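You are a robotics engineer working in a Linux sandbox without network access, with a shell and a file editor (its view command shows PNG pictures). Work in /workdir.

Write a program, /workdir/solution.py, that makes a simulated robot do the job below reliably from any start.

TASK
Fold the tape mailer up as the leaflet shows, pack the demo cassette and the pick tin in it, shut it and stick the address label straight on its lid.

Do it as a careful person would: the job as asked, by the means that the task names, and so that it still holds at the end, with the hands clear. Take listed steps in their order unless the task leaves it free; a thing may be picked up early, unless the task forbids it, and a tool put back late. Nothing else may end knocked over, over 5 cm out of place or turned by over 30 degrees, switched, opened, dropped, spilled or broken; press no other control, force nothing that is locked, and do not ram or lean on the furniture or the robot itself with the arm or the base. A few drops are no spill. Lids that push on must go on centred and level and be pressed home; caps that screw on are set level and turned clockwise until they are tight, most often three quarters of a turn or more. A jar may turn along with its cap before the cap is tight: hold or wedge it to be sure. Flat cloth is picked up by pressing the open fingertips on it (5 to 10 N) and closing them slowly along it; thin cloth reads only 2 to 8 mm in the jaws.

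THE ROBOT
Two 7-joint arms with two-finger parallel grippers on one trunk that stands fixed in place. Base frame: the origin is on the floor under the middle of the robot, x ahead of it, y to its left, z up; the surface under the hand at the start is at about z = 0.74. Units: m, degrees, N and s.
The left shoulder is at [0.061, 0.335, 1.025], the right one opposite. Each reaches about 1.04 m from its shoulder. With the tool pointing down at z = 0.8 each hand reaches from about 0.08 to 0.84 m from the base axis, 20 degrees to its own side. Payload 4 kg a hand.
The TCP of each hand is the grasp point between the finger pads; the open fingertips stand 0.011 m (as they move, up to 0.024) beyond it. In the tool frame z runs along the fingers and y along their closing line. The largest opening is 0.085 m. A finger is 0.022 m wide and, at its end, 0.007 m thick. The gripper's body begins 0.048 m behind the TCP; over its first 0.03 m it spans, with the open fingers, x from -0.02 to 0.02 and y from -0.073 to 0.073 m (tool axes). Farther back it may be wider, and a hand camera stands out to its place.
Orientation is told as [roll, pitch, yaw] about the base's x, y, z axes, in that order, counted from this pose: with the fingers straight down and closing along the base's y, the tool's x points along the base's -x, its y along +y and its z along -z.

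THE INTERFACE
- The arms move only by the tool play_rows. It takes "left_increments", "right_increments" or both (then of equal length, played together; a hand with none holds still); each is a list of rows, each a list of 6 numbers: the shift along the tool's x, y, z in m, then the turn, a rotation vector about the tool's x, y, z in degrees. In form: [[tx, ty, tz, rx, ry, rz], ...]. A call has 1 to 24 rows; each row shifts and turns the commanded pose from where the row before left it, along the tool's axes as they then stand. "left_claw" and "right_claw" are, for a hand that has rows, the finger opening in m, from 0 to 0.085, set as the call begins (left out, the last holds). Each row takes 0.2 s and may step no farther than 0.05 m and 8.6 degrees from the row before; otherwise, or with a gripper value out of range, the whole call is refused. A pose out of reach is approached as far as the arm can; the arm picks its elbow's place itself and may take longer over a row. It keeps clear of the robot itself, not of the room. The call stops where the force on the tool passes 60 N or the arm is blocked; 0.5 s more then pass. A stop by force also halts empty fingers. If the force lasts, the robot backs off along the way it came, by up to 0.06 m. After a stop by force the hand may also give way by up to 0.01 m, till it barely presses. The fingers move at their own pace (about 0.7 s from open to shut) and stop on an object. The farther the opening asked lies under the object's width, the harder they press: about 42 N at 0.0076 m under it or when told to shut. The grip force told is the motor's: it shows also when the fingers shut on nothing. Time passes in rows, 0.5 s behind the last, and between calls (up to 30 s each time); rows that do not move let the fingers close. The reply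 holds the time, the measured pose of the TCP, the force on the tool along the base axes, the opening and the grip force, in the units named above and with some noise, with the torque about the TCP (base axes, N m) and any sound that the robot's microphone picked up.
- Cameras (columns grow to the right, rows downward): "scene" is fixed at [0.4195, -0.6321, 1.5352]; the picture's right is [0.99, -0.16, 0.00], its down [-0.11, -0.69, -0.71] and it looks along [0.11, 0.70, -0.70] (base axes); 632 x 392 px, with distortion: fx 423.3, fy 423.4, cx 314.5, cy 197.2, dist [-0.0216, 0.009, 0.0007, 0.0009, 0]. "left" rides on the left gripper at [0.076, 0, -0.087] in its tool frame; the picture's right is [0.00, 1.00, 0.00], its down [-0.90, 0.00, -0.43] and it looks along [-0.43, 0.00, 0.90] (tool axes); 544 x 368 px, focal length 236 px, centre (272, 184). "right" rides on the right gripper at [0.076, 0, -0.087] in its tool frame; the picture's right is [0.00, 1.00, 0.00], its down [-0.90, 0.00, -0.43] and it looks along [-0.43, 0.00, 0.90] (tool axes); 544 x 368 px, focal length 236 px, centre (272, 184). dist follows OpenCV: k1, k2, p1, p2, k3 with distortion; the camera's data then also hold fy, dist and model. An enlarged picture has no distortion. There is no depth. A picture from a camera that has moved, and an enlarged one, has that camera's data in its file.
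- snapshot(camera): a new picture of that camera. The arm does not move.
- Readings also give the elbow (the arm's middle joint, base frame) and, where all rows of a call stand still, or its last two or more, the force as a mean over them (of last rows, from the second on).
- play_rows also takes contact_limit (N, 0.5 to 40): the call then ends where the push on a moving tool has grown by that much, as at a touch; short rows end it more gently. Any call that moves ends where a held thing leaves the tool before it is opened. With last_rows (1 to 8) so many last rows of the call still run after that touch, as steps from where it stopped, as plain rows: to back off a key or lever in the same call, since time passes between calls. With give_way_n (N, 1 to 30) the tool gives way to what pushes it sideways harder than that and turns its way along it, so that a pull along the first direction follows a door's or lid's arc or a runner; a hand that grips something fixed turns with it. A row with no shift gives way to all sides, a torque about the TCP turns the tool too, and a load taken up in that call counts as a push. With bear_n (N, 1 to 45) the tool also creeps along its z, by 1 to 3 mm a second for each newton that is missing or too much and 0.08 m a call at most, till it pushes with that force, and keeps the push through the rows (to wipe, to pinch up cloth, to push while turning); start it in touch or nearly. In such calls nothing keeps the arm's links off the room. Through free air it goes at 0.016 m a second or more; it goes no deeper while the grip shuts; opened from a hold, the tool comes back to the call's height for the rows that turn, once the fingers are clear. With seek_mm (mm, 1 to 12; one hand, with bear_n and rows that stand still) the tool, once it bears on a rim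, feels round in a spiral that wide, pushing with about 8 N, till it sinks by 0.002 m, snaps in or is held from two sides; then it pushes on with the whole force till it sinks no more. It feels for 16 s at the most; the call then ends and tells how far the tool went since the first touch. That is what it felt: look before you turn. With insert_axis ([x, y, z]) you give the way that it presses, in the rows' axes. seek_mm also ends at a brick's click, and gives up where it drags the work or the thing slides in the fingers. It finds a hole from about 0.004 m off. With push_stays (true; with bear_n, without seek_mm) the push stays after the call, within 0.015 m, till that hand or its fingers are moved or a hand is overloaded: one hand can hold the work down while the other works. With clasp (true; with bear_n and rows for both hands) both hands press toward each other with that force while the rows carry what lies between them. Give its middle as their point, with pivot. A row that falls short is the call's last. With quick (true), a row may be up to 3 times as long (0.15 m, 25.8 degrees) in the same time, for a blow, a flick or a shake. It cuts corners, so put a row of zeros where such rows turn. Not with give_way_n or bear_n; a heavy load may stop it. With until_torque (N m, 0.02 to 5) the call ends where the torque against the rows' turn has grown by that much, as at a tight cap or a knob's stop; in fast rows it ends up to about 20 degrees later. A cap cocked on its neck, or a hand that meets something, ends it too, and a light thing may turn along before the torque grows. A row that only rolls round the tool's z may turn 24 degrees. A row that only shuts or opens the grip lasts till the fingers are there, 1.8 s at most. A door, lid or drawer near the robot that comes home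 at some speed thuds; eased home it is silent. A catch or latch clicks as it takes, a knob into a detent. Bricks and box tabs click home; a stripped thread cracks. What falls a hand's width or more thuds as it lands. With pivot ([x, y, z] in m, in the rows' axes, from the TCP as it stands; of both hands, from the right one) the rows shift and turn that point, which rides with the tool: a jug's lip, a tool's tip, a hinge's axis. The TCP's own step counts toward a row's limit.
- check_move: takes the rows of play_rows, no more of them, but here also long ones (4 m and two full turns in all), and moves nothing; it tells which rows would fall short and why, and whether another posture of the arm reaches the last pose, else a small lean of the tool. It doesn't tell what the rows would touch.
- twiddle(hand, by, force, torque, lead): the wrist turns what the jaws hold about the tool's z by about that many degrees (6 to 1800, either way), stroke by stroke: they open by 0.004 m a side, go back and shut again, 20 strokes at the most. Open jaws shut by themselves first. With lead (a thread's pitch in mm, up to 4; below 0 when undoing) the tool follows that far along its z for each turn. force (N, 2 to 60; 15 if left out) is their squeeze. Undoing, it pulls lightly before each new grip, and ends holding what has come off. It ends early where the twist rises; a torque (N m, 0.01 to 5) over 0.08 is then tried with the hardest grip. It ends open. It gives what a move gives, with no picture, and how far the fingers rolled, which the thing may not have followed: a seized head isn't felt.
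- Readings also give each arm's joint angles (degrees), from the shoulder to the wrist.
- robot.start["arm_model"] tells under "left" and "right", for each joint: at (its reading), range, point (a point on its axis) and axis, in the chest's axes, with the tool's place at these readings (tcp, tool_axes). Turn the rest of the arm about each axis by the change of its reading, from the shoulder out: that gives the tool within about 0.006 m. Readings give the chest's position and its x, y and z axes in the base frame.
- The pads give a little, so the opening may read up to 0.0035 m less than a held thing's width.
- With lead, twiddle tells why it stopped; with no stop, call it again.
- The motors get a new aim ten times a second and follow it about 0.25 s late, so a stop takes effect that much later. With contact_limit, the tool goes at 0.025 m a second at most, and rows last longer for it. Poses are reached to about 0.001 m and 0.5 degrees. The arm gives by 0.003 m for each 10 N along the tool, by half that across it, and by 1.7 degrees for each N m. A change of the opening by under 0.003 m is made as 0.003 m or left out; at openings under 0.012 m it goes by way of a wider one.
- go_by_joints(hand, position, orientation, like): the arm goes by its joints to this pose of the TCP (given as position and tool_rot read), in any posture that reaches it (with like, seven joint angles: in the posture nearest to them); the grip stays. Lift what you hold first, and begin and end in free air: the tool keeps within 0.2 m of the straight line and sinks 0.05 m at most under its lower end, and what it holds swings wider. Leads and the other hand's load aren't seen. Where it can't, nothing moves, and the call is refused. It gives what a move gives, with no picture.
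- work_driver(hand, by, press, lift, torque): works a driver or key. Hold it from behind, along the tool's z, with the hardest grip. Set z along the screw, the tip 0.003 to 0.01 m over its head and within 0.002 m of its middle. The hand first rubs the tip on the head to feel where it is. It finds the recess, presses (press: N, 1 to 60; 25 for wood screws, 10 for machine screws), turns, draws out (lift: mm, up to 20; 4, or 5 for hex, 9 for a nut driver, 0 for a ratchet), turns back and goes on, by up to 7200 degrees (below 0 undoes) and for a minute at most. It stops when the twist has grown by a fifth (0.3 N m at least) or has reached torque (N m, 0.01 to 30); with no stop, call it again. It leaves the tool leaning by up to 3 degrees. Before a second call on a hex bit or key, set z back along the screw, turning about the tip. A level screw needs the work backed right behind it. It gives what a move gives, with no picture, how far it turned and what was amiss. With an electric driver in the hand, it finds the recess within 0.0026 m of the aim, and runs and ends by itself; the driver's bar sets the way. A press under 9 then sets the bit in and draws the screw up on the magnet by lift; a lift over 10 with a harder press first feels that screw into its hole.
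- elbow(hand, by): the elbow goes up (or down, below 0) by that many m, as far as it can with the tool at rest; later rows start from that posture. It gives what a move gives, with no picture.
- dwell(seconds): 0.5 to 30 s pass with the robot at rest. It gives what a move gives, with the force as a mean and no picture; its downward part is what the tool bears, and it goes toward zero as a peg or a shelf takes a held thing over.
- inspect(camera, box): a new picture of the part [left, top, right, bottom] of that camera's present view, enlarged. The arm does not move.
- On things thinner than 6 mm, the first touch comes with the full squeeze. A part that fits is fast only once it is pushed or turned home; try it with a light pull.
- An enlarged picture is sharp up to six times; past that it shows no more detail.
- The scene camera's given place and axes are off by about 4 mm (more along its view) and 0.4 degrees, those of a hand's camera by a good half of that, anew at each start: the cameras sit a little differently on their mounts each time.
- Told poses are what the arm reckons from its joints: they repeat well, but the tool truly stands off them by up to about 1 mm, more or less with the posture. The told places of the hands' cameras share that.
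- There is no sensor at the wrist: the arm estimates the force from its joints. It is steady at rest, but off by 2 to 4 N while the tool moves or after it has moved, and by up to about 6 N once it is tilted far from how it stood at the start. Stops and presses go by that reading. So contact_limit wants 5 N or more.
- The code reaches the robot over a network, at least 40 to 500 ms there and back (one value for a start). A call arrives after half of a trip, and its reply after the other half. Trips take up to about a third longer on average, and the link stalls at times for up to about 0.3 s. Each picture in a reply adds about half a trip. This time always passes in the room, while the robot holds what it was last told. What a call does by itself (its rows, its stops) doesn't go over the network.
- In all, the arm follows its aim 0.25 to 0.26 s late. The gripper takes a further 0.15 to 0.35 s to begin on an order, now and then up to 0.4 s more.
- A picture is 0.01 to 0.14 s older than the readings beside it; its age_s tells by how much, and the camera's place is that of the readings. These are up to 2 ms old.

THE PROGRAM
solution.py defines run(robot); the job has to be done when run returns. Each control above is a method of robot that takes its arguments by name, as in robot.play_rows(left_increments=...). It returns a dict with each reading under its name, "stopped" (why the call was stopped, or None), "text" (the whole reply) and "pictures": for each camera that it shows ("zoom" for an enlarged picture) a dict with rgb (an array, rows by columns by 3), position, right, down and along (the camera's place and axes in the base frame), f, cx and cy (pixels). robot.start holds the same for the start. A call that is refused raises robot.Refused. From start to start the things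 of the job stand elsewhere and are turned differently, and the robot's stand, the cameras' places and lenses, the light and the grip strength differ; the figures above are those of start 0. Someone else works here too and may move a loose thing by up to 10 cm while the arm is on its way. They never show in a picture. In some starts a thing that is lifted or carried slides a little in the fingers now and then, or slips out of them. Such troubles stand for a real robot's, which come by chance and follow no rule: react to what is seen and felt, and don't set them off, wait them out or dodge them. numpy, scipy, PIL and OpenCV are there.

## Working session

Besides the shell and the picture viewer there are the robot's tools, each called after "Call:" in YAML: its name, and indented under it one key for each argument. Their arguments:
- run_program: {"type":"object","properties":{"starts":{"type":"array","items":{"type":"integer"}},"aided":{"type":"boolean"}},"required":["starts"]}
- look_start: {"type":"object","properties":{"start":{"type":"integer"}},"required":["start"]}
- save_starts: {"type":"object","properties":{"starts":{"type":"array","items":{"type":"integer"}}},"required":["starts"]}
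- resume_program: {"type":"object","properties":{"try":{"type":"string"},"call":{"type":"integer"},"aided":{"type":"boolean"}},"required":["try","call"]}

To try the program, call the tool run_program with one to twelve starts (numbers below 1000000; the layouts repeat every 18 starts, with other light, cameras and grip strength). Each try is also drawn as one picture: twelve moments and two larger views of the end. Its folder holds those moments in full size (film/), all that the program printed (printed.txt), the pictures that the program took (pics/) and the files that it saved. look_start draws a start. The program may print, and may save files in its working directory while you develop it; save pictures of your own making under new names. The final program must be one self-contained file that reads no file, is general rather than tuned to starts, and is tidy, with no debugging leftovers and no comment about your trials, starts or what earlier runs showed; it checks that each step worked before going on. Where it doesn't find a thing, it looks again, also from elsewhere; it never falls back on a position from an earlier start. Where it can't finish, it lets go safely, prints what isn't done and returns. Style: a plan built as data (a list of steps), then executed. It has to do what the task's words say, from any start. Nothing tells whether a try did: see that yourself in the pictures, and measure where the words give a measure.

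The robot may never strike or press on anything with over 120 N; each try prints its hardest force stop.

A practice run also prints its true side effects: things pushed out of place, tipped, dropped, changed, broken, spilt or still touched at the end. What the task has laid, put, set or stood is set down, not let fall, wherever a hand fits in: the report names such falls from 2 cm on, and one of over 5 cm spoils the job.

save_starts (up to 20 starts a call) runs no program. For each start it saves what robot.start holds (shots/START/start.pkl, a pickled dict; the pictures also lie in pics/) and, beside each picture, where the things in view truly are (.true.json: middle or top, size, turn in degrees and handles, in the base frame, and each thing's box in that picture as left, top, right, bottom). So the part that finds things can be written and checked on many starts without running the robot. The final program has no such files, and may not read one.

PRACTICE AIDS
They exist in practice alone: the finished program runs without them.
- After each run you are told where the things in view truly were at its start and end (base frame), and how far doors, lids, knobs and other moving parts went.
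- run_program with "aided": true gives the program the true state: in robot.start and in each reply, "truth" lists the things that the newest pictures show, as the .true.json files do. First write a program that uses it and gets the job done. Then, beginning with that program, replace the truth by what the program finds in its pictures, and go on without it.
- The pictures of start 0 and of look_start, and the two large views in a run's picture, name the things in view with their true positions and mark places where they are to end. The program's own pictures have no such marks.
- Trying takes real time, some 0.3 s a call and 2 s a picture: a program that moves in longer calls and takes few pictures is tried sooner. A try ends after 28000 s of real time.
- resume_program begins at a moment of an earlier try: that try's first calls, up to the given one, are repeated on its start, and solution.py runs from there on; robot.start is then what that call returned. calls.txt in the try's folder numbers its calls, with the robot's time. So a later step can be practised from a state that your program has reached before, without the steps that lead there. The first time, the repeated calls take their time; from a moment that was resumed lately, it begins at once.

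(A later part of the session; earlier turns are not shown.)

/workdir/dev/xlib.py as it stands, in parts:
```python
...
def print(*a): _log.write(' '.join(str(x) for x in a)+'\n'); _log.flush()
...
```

View /tmp/a.png

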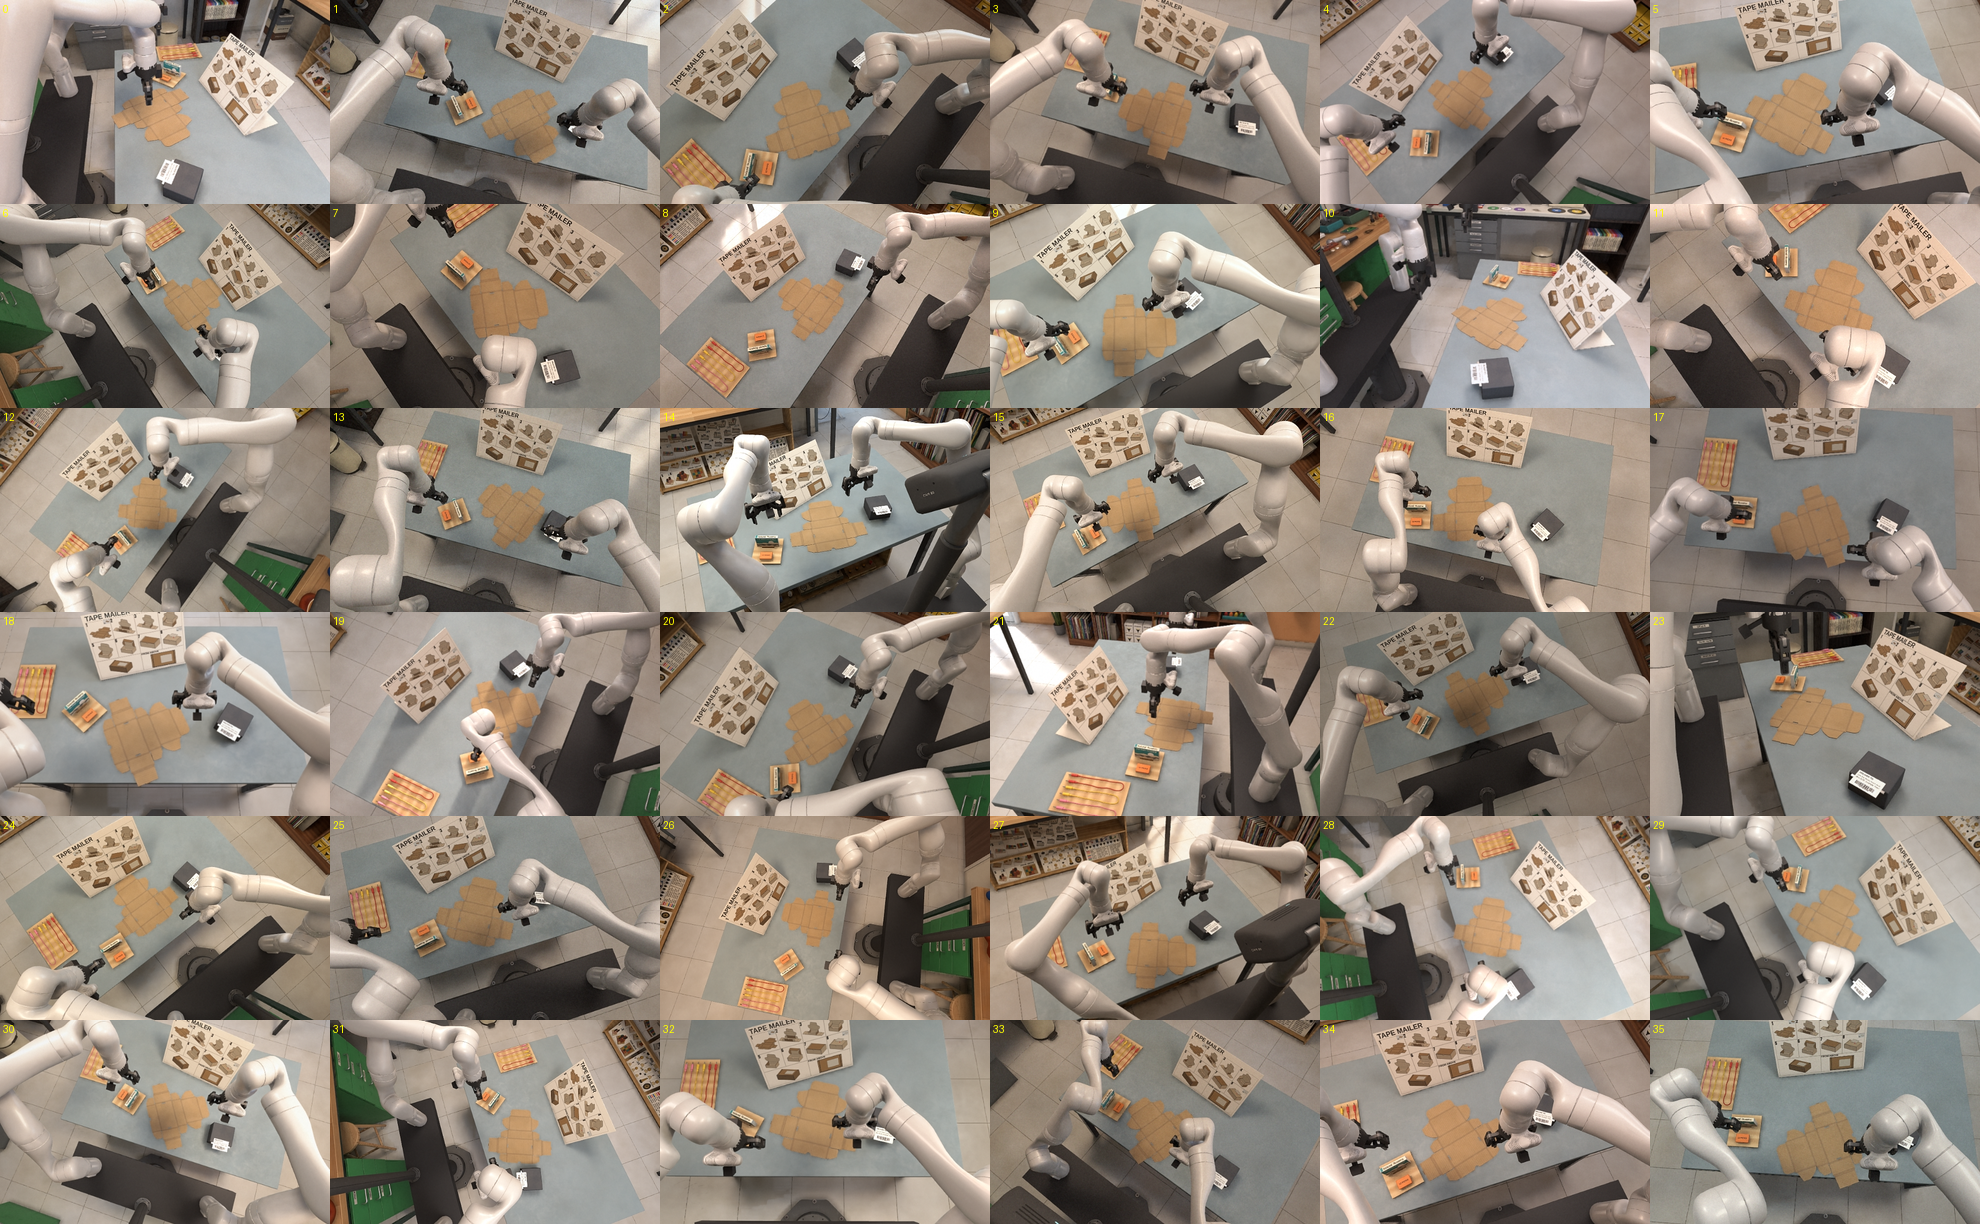

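View /tmp/b.png

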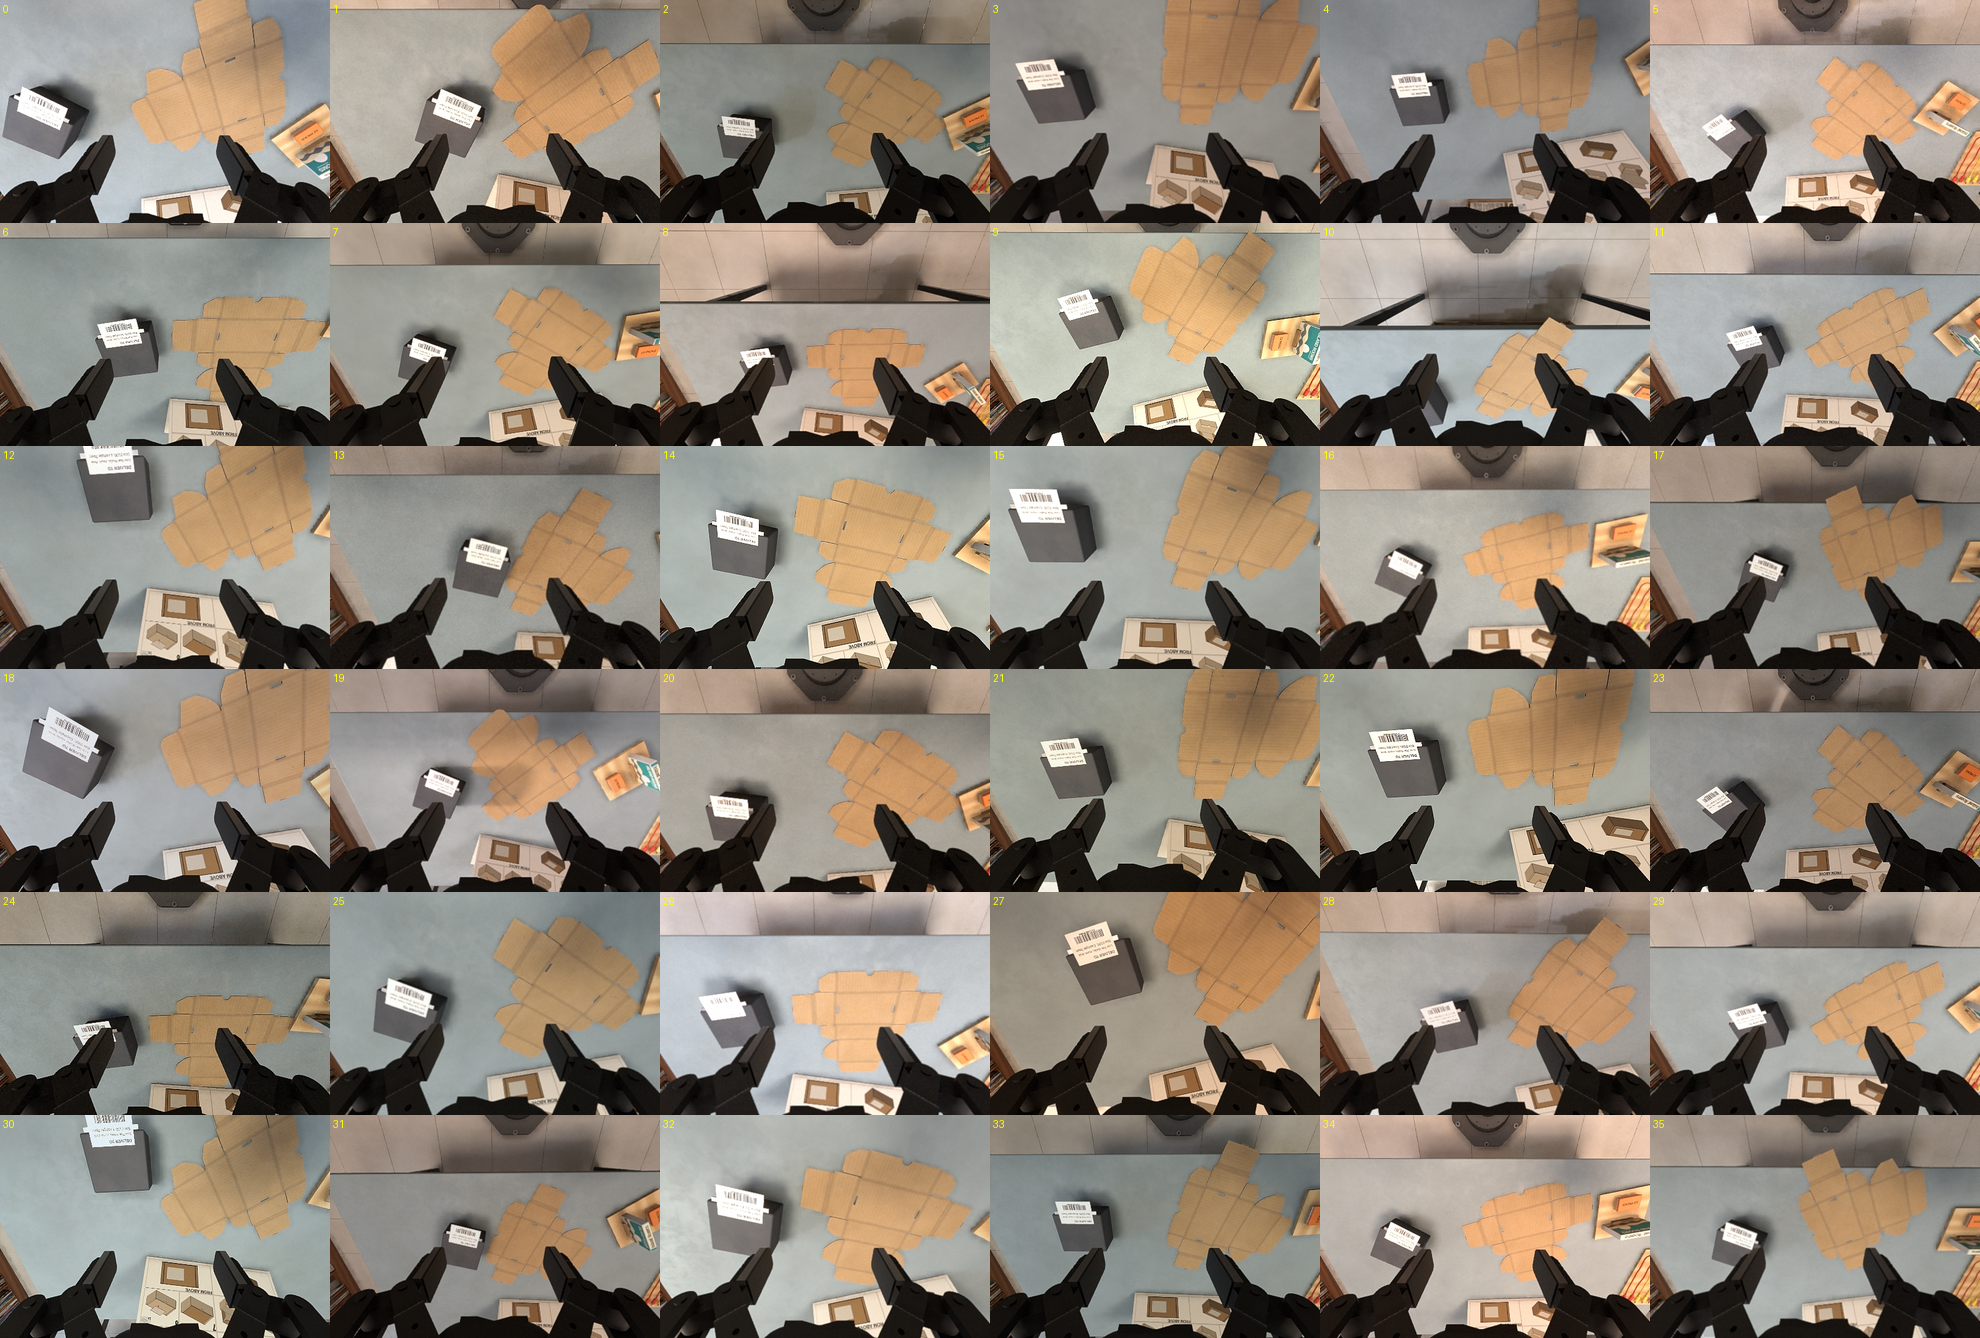

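```bash
cd /workdir/dev; python3 - <<'E'
import json,numpy as np,pickle
from PIL import Image
def things(i):
    th={}
    for c in ['scene','left','right']:
        for t in json.load(open(f'../shots/{i}/pics/000_{c}.true.json'))['things']: th[t['name']]=t
    return th
for i in range(18):
    a,b=things(i),things(i+18); print(i,a['tape mailer']['centre'],a['tape mailer']['yaw'],b['tape mailer']['centre'],b['tape mailer']['yaw'])
S=pickle.load(open('../shots/0/start.pkl','rb')); print(S.keys()); print({k:(v if k!='rgb' else v.shape) for k,v in S['pictures']['scene'].items()}); print({k:(v if k!='rgb' else v.shape) for k,v in S['pictures']['left'].items()})
for i in range(36):
    S=pickle.load(open(f'../shots/{i}/start.pkl','rb')); print(i,S['left_position'],S['right_position'],S['chest position'],round(S['left_joint angles'][6]),round(S['right_joint angles'][6]),[round(S['pictures'][c]['f']) for c in('left','right','scene')],S['pictures']['left'].get('dist'))
for t in things(9).values():
    if 'mailer' in t['name']:
        R=np.radians(153); d=(np.array(t.get('pivot',t['centre']))-things(9)['tape mailer']['centre'])*1000
        print(t['name'],np.round([d[0]*np.cos(R)+d[1]*np.sin(R),-d[0]*np.sin(R)+d[1]*np.cos(R),d[2]],1),t.get('size'))
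E
```

```text
0 [0.487, 0.148, 0.741] -158.0 [0.487, 0.149, 0.741] -158.0
1 [0.566, -0.045, 0.741] 131.0 [0.566, -0.045, 0.741] 131.0
2 [0.471, 0.202, 0.742] -119.0 [0.472, 0.202, 0.742] -119.0
3 [0.459, -0.061, 0.741] -2.0 [0.459, -0.061, 0.741] -2.0
4 [0.48, -0.055, 0.741] -170.0 [0.48, -0.055, 0.741] -170.0
5 [0.489, 0.198, 0.741] -128.0 [0.489, 0.198, 0.741] -128.0
6 [0.624, 0.094, 0.742] -90.0 [0.624, 0.094, 0.742] -90.0
7 [0.492, 0.166, 0.742] -120.0 [0.492, 0.166, 0.742] -120.0
8 [0.634, -0.029, 0.741] -89.0 [0.634, -0.029, 0.741] -89.0
9 [0.494, 0.085, 0.741] 153.0 [0.494, 0.085, 0.741] 153.0
10 [0.61, 0.083, 0.741] -29.0 [0.61, 0.083, 0.741] -29.0
11 [0.574, 0.072, 0.741] -59.0 [0.574, 0.073, 0.741] -59.0
12 [0.462, 0.031, 0.741] -149.0 [0.462, 0.031, 0.741] -149.0
13 [0.628, -0.043, 0.741] -22.0 [0.628, -0.043, 0.741] -22.0
14 [0.546, -0.026, 0.741] -103.0 [0.546, -0.026, 0.741] -103.0
15 [0.524, 0.007, 0.741] -16.0 [0.524, 0.007, 0.741] -16.0
16 [0.485, 0.114, 0.741] -74.0 [0.485, 0.114, 0.741] -74.0
17 [0.556, 0.011, 0.741] 23.0 [0.556, 0.011, 0.741] 23.0
dict_keys(['stopped', 'text', 'time_s', 'left_position', 'left_tool_rot', 'left_force', 'left_wrist_torque', 'left_finger_gap', 'left_finger_force', 'left_joint angles', 'left_elbow', 'right_position', 'right_tool_rot', 'right_force', 'right_wrist_torque', 'right_finger_gap', 'right_finger_force', 'right_joint angles', 'right_elbow', 'chest position', 'chest axes', 'pictures', 'arm_model'])
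{'position': array([ 0.4195, -0.6321,  1.5352]), 'right': array([ 0.9878, -0.1556,  0.    ]), 'down': array([-0.1093, -0.6938, -0.7118]), 'along': array([ 0.1108,  0.7032, -0.7023]), 'f': 423.3, 'cx': 314.5, 'cy': 197.2, 'fy': 423.4, 'dist': array([-0.0216,  0.009 ,  0.0007,  0.0009,  0.    ]), 'model': 'radial', 'age_s': 0.027, 'rgb': (392, 632, 3)}
{'position': array([0.4905, 0.489 , 1.0658]), 'right': array([-3.e-04,  1.e+00, -9.e-04]), 'down': array([9.030e-01, 7.000e-04, 4.296e-01]), 'along': array([ 4.296e-01, -8.000e-04, -9.030e-01]), 'f': 236.5, 'cx': 272.0, 'cy': 184.0, 'age_s': 0.047, 'rgb': (368, 544, 3)}
0 [0.5658, 0.4894, 0.9782] [0.4593, -0.0157, 0.9779] [-0.0001, 0.0, 1.0247] -143 139 [236, 236, 423] None
1 [0.4882, 0.2387, 1.0654] [0.4867, -0.2416, 0.984] [-0.0001, -0.0, 1.0249] 162 139 [236, 236, 405] None
2 [0.4471, 0.5047, 1.0487] [0.3771, 0.0059, 1.0425] [0.0, 0.0, 1.025] -142 134 [236, 236, 446] None
3 [0.4268, 0.1721, 1.0607] [0.5111, -0.1847, 1.0302] [-0.0, 0.0002, 1.0247] 148 144 [236, 236, 409] None
4 [0.4965, 0.2202, 1.0627] [0.4769, -0.2608, 1.0721] [-0.0002, 0.0, 1.0247] 150 142 [236, 236, 361] None
5 [0.4622, 0.4237, 1.0536] [0.3762, 0.0122, 1.0864] [-0.0, -0.0, 1.0247] -151 134 [236, 236, 476] None
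6 [0.4706, 0.2717, 1.023] [0.5287, -0.125, 1.0041] [-0.0, -0.0001, 1.0247] 145 140 [236, 236, 331] None
7 [0.4917, 0.454, 1.0783] [0.3757, -0.0223, 1.0375] [-0.0001, 0.0, 1.0247] -153 135 [236, 236, 449] None
8 [0.3896, 0.6702, 1.0196] [0.4274, -0.169, 1.0672] [-0.0001, -0.0001, 1.0247] -133 144 [236, 236, 429] None
9 [0.5404, 0.3177, 0.9936] [0.4518, -0.0863, 1.0653] [0.0, -0.0002, 1.0248] 153 141 [236, 236, 438] None
10 [0.4552, 0.4169, 1.0867] [0.3758, -0.0188, 0.9927] [0.0001, -0.0001, 1.0247] -156 134 [236, 236, 422] None
11 [0.4633, 0.2842, 1.0515] [0.4527, -0.081, 1.0753] [-0.0002, -0.0, 1.0249] 147 140 [236, 236, 470] None
12 [0.4735, 0.2672, 1.0324] [0.5066, -0.1959, 1.025] [0.0002, -0.0002, 1.0248] 149 142 [236, 236, 295] None
13 [0.5254, 0.3419, 1.0137] [0.5038, -0.204, 1.0154] [-0.0001, -0.0002, 1.0247] -160 142 [236, 236, 373] None
14 [0.4677, 0.2765, 1.082] [0.5221, -0.151, 1.0145] [0.0001, 0.0001, 1.0246] 150 143 [236, 236, 516] None
15 [0.4976, 0.2189, 0.987] [0.5248, -0.139, 1.0016] [0.0, -0.0001, 1.0248] 146 141 [236, 236, 349] None
16 [0.4964, 0.3488, 1.026] [0.3768, -0.0141, 1.0823] [-0.0003, -0.0001, 1.0248] -160 136 [236, 236, 516] None
17 [0.5299, 0.3504, 0.9872] [0.439, -0.1357, 1.0804] [-0.0001, -0.0001, 1.0248] 150 141 [236, 236, 444] None
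18 [0.483, 0.4775, 1.0519] [0.5351, -0.0908, 0.9786] [-0.0, -0.0, 1.0249] -136 139 [236, 236, 489] None
19 [0.5112, 0.1849, 1.0274] [0.4264, -0.1723, 1.0828] [-0.0002, 0.0001, 1.0247] 148 144 [236, 236, 516] None
20 [0.4325, 0.5291, 1.0865] [0.3767, 0.0037, 0.9985] [0.0002, 0.0003, 1.0249] -143 133 [236, 236, 377] None
21 [0.5168, 0.1664, 0.9775] [0.4919, -0.2315, 1.0255] [-0.0001, -0.0, 1.0248] 142 144 [236, 236, 516] None
22 [0.516, 0.1703, 1.0275] [0.5156, -0.2693, 1.0026] [-0.0, -0.0, 1.0248] 151 148 [236, 236, 355] None
23 [0.4967, 0.4944, 1.0064] [0.3759, 0.0091, 1.0637] [0.0, -0.0, 1.0248] -142 133 [236, 236, 507] None
24 [0.4969, 0.4154, 1.0869] [0.4558, -0.0608, 0.994] [-0.0001, 0.0, 1.0246] -150 137 [236, 236, 354] None
25 [0.5041, 0.5589, 1.0235] [0.4593, -0.0234, 0.9849] [-0.0001, 0.0001, 1.0247] -135 138 [236, 236, 412] None
26 [0.4831, 0.2489, 1.0047] [0.5249, -0.1387, 1.0073] [0.0002, -0.0001, 1.0249] 154 143 [236, 236, 295] None
27 [0.4685, 0.2759, 1.0615] [0.5208, -0.1548, 1.0091] [0.0001, -0.0001, 1.0248] 128 144 [236, 236, 516] None
28 [0.516, 0.3798, 1.0343] [0.5292, -0.1258, 1.0295] [-0.0, -0.0001, 1.0249] -154 142 [236, 236, 365] None
29 [0.4585, 0.2917, 1.0213] [0.4478, -0.1041, 1.0408] [-0.0, -0.0, 1.0247] 145 139 [236, 236, 402] None
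30 [0.4891, 0.237, 1.0472] [0.5066, -0.1964, 1.0339] [0.0, -0.0, 1.0249] 139 144 [236, 236, 346] None
31 [0.4695, 0.2742, 1.0516] [0.4381, -0.1396, 1.0729] [0.0001, -0.0001, 1.0248] 149 141 [236, 236, 315] None
32 [0.4272, 0.1712, 1.0795] [0.515, -0.1737, 0.9773] [-0.0002, -0.0001, 1.0247] 147 140 [236, 236, 472] None
33 [0.5678, 0.3865, 0.9924] [0.4339, -0.1523, 1.0555] [-0.0001, -0.0002, 1.0249] -144 141 [236, 236, 516] None
34 [0.4707, 0.3962, 1.0545] [0.3763, -0.0163, 1.0691] [0.0, 0.0001, 1.0249] -162 136 [236, 236, 468] None
35 [0.5174, 0.4068, 1.004] [0.454, -0.0747, 1.0623] [-0.0, 0.0, 1.0248] -142 140 [236, 236, 470] None
tape mailer [ 0. -0.  0.] [0.166, 0.098, 0.003]Traceback (most recent call last):
  File "<stdin>", line 15, in <module>
KeyError: 'centre'
```

```bash
cd /workdir/dev; python3 - <<'E'
import json,numpy as np,cv2
from PIL import Image,ImageDraw
out=[]
for i in range(36):
  for c in('left','right'):
    T={t['name']:t for t in json.load(open(f'../shots/{i}/pics/000_{c}.true.json'))['things']}
    if 'demo cassette' in T and 'box' in T['demo cassette']:
        l,t,r,b=T['demo cassette']['box']
        if l>15 and r<530 and t>5 and b<250:
            x,y=(l+r)//2,(t+b)//2; im=Image.open(f'../shots/{i}/pics/000_{c}.png').crop((x-75,y-65,x+75,y+65)).resize((270,234),Image.BICUBIC); ImageDraw.Draw(im).text((3,3),f'{i}{c[0]}',fill='yellow'); out.append(im)
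M=Image.new('RGB',(270*7,234*3))
for k,im in enumerate(out[:21]): M.paste(im,(k%7*270,k//7*234))
M.save('/tmp/a.png'); print(len(out))
E
```

```text
34
```

View /tmp/a.png

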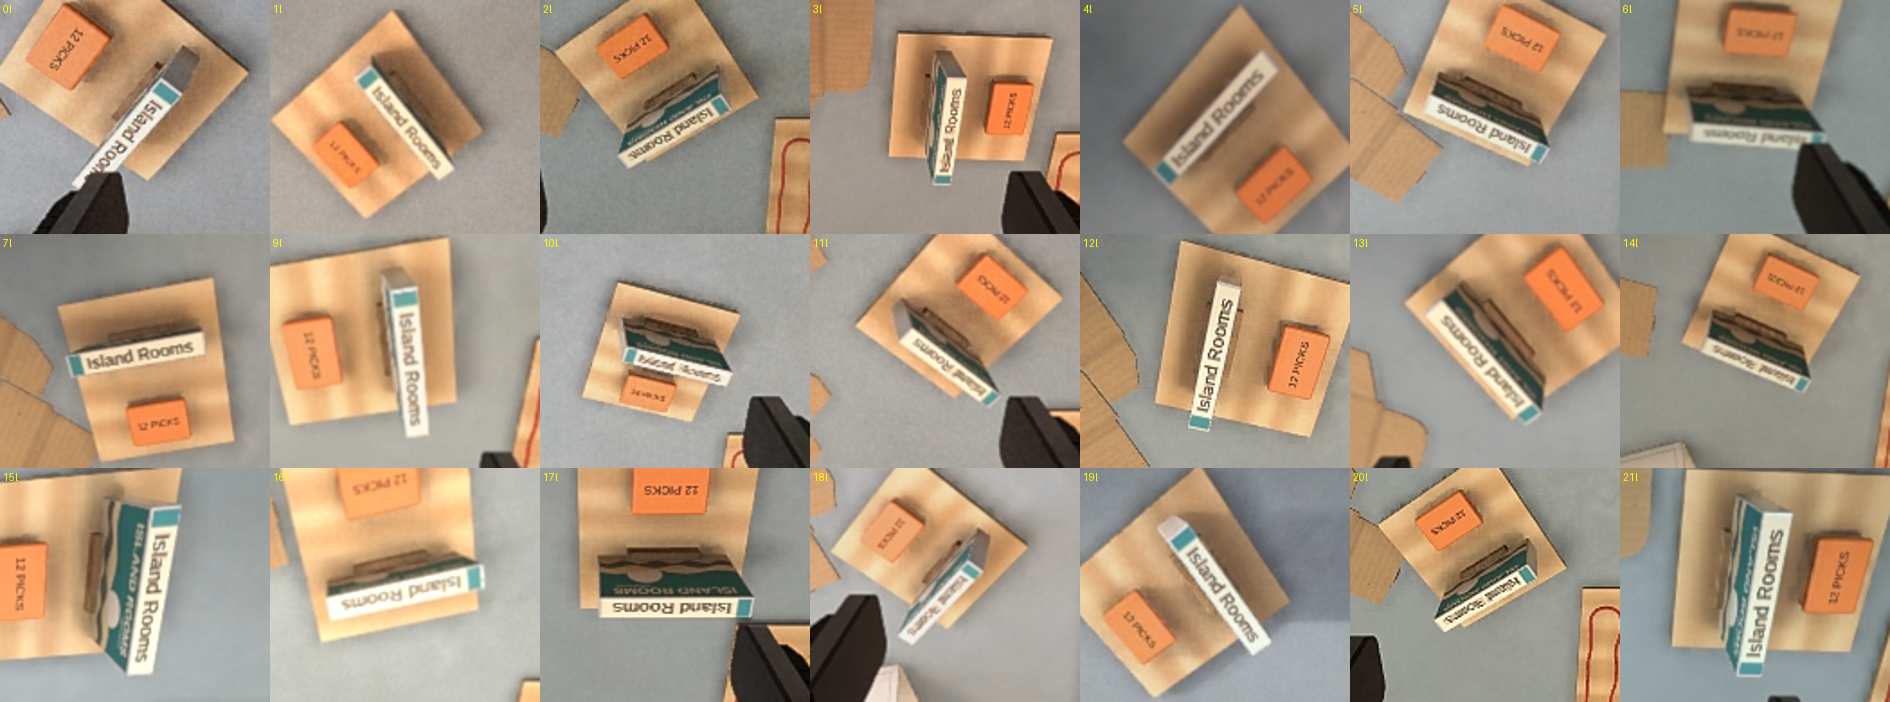

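```bash
cd /workdir/dev; ls ../runs/069_start9/pics | head -8; cat ../runs/069_start9/pics/$(ls ../runs/069_start9/pics | grep left.json | head -1); python3 - <<'E'
import json,numpy as np,cv2,pickle,glob
from PIL import Image
def samp(p,P):
    d=np.array(P)-p['position']; z=d@p['along']; u=int(p['cx']+p['f']*(d@p['right'])/z); v=int(p['cy']+p['f']*(d@p['down'])/z)
    if not(3<u<540 and 3<v<215) or z<0: return None
    return np.median(p['rgb'][v-2:v+3,u-2:u+3].reshape(-1,3),0)
ch=lambda c:np.array([np.log(c[0]/c[2]),np.log(c[0]/c[1]),np.log(c.mean())])
def Rz(a): a=np.radians(a); return np.array([[np.cos(a),-np.sin(a),0],[np.sin(a),np.cos(a),0],[0,0,1]])
D={}
for i in range(36):
    S=pickle.load(open(f'../shots/{i}/start.pkl','rb')); th={}
    for c in ['scene','left','right']:
        for t in json.load(open(f'../shots/{i}/pics/000_{c}.true.json'))['things']: th[t['name']]=t
    for c in('left','right'):
        p=S['pictures'][c]; im=p['rgb'][60:215].reshape(-1,3).astype(float)+1; k=np.log(im[:,0]/im[:,2]); ok=im.mean(1)>70
        lo,hi=np.percentile(k[ok],[10,30]); t=np.median(im[ok&(k>=lo)&(k<=hi)],0); D.setdefault('table',[]).append(ch(t))
        for n,key,off in(('card','tape mailer',(.03,0,0)),('tin','pick tin',(0,.012,.009)),('wood','order board',(.05,-.05,0)),('label','address label',(.034,-.02,0)),('feeder','label feeder',(0,.02,.037)),('spine','demo cassette',(.05,0,.035)),('floor',None,None)):
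            if key is None: s=samp(p,(.2,p['position'][1]+.1,.74))
            elif key in th: s=samp(p,th[key]['centre']+Rz(th[key]['yaw'])@off)
            else: s=None
            if s is not None and s.mean()>35: D.setdefault(n,[]).append(ch(s)-ch(t))
np.set_printoptions(precision=2,suppress=True)
for n,v in D.items(): print(n,len(v),*np.percentile(v,[0,10,50,90,100],axis=0).T)
for c in('left','right'):
  for f in sorted(glob.glob(f'../runs/069_start9/pics/*_{c}.png'))[-8:]:
    im=np.array(Image.open(f).convert('RGB'))[:215].reshape(-1,3).astype(float)+1; k=np.log(im[:,0]/im[:,2]); ok=im.mean(1)>70
    lo,hi=np.percentile(k[ok],[10,30]); print(c,ch(np.median(im[ok&(k>=lo)&(k<=hi)],0)),end=' ')
  print()
E
```

```text
375_zoom.json
375_zoom.png
376_scene.json
376_scene.png
381_zoom.json
381_zoom.png
382_left.json
382_left.png
{"position": [0.5237, 0.2363, 1.0011], "right": [-0.0027, -0.9078, 0.4195], "down": [-0.9028, 0.1826, 0.3894], "along": [-0.4301, -0.3776, -0.82], "f": 236.5, "cx": 272.0, "cy": 184.0, "age_s": 0.047}table 72 [-0.11 -0.04  0.02  0.08  0.17] [-0.09 -0.05 -0.01  0.03  0.06] [4.87 4.93 5.06 5.2  5.3 ]
tin 42 [0.72 0.85 1.09 1.25 1.51] [0.32 0.39 0.54 0.62 0.7 ] [-0.24 -0.06  0.    0.04  0.17]
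wood 48 [0.5  0.55 0.61 0.68 1.17] [0.17 0.24 0.28 0.29 0.56] [-0.13 -0.03  0.06  0.12  0.21]
card 63 [0.52 0.56 0.6  0.63 0.65] [0.24 0.25 0.27 0.28 0.3 ] [-0.43 -0.22 -0.05  0.02  0.15]
label 30 [-0.08 -0.05  0.02  0.06  0.09] [-0.04 -0.03  0.02  0.04  0.07] [0.24 0.28 0.42 0.51 0.55]
spine 35 [-0.03  0.05  0.16  0.25  0.28] [-0.04  0.    0.06  0.11  0.13] [0.06 0.24 0.37 0.42 0.55]
feeder 12 [0.   0.03 0.04 0.06 0.07] [0.04 0.05 0.06 0.07 0.08] [-0.63 -0.58 -0.56 -0.51 -0.46]
left [0.05 0.01 5.18] left [0.05 0.01 5.18] left [0.05 0.01 5.22] left [0.04 0.   5.19] left [0.04 0.01 5.14] left [0.05 0.01 5.25] left [0.04 0.01 5.25] left [0.05 0.01 5.21] 
right [ 0.06 -0.02  4.81] right [ 0.07 -0.01  5.25] right [ 0.08 -0.01  5.17] right [ 0.08 -0.01  5.24] right [ 0.08 -0.01  5.23] right [ 0.08 -0.01  5.21] right [ 0.08 -0.01  5.15] right [ 0.08 -0.01  5.27] 
```

```bash
cd /workdir/dev; awk '/^def run/{p=1} p' ../runs/040_start9/solution.py | head -30; python3 - <<'E'
import json,numpy as np,pickle
D={}
for i in range(36):
    th={}
    for c in ['scene','left','right']:
        for t in json.load(open(f'../shots/{i}/pics/000_{c}.true.json'))['things']: th[t['name']]=t
    m=th['tape mailer']; a=np.radians(m['yaw']); R=np.array([[np.cos(a),-np.sin(a),0],[np.sin(a),np.cos(a),0],[0,0,1]])
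    for n,t in th.items():
        if 'pivot' in t: D.setdefault(n,[]).append(np.r_[(np.array(t['pivot'])-m['centre'])@R*1000,(np.array(t['centre'])-m['centre'])@R*1000])
np.set_printoptions(precision=1,suppress=True)
for n,v in sorted(D.items()): print(n,len(v),np.mean(v,0))
S=pickle.load(open('../shots/0/start.pkl','rb')); print(S['arm_model']['right']['range'],S['arm_model']['right']['point'][:2])
E
```

```text
def run(robot):
    b=Bot(robot); B=locate(b); h='left'; o='right'; u=np.array([0,-1.,0]); cam=[1,0,0]
    hold=holder(B,o,(-120,0),lean(-35,0),FRONT)
    F=Flap(B,(24,-49),(0,-1),55.5,cam)
    b.move(left=[F.tip(45,90,10)]*3+[F.tip(45,90,10),F.tip(42,38,10)],right=[tool(B,(-170,0,150),lean(-35,0),FRONT),hold[0],hold[0],hold[1],hold[2]],lc=0,rc=0,v=.03)
    A=lambda a:contact(B,*on((24,-49,1.2),u,45,a),tilted(u,10),cam)
    b.go(h,[A(a) for a in(90,100,110,125,140)]); press_wall(b,h,A,(24,-49,1.2),u); look(b,'a',(0,-40,20),.1)
    b.go(h,[A(140),A(120),A(100),F.tip(45,50,10),F.tip(45,120,10)]); unhold(b,o,hold); B=locate(b)
    back_wall(b); need(b,'back wall',75); B=locate(b)
    b.go('left',tool(B,(130,-30,130),lean(20,0),FRONT),v=.045)
    B=carry(b,'left',np.array([.42,.03,90]))
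    hold=holder(B,'right',(-20,-8),lean(-38,-10),FRONT)
    b.move(left=[tool(B,(100,-54,120),lean(10,0),[1,-1,0]),tool(B,(150,-60,120),lean(30,0),FRONT),tool(B,(160,-70,110),lean(42,0),FRONT)],right=[tool(B,(-170,-8,170),lean(-38,-10),FRONT),hold[0],hold[0]],rc=0,lc=0,v=.045); bear(b,o,hold); B=locate(b)
    ears(b,h); B=locate(b); nudge(b,h); need(b,'right back ear',78); B=locate(b); e(b,o); side(b,h,False); need(b,'right outer wall',80)
    s=1; LK=lambda n:look(b,n+str(s),(s*70,0,50),.1)
    T=lambda x,y,z,t:tool(B,(s*x,y,z),lean(0,-t),FRONT)
    b.claw(h,.03); b.go(h,[T(74,0,28,10),T(74,25,28,44)]); e(b,h,'tilted'); LK('m')
    b.claw(h,.018); b.go(h,T(77.5,25,26,44)); e(b,h,'18'); LK('n')
    for i,z in enumerate((15,9,4,0)):
        b.go(h,T(77.5,25,z,44),v=.003); e(b,h,'down'); LK('o%d'%i)
        if b.last['left_force'][2]>22: break
    b.claw(h,.006); e(b,h,'6'); LK('p')
    b.claw(h,.03); e(b,h,'open'); b.go(h,T(76,25,35,44)); LK('q'); e(b,o)
tape mailer back wall 22 [ 0.2 48.8  0.  -0.1 76.5  0. ]
tape mailer front wall 28 [ -0.2 -49.   -0.   -0.1 -76.3   0. ]
tape mailer left back ear 17 [ -80.2   77.2    0.  -101.1   74.9    0. ]
tape mailer left front ear 25 [ -79.9  -77.1    0.  -101.3  -74.9    0. ]
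tape mailer left inner wall 19 [-145.2   -0.1    0.  -172.     0.1   -0.1]
tape mailer left lid wing 22 [-72.2 149.6   0.  -92.  151.5   0. ]
tape mailer left outer wall 14 [ -83.8   -0.3    0.  -111.     0.     0. ]
tape mailer left wall top 19 [-138.6   -0.1    0.  -142.    -0.1    0. ]
tape mailer lid 21 [ -0.1 103.9   0.   -0.1 151.4   0. ]
tape mailer right back ear 21 [ 80.   77.    0.  101.2  74.9   0. ]
tape mailer right front ear 25 [ 79.6 -77.5   0.  100.8 -75.1   0. ]
tape mailer right inner wall 16 [145.1  -0.6   0.  171.8  -0.5   0. ]
tape mailer right lid wing 18 [ 71.9 149.8   0.   91.8 151.7   0. ]
tape mailer right outer wall 25 [ 83.4  -0.2   0.  111.   -0.3   0. ]
tape mailer right wall top 17 [138.5  -0.6   0.  141.9  -0.4   0. ]
tape mailer tuck flap 19 [ -0.4 198.6   0.   -0.4 222.5   0. ]
[[-175.0, 175.0], [-126.0, 126.0], [-175.0, 175.0], [2.0, 145.0], [-175.0, 175.0], [-117.0, 117.0], [-175.0, 175.0]] [[0.06, -0.33, -0.1284], [0.063, -0.3344, 0.0]]
```

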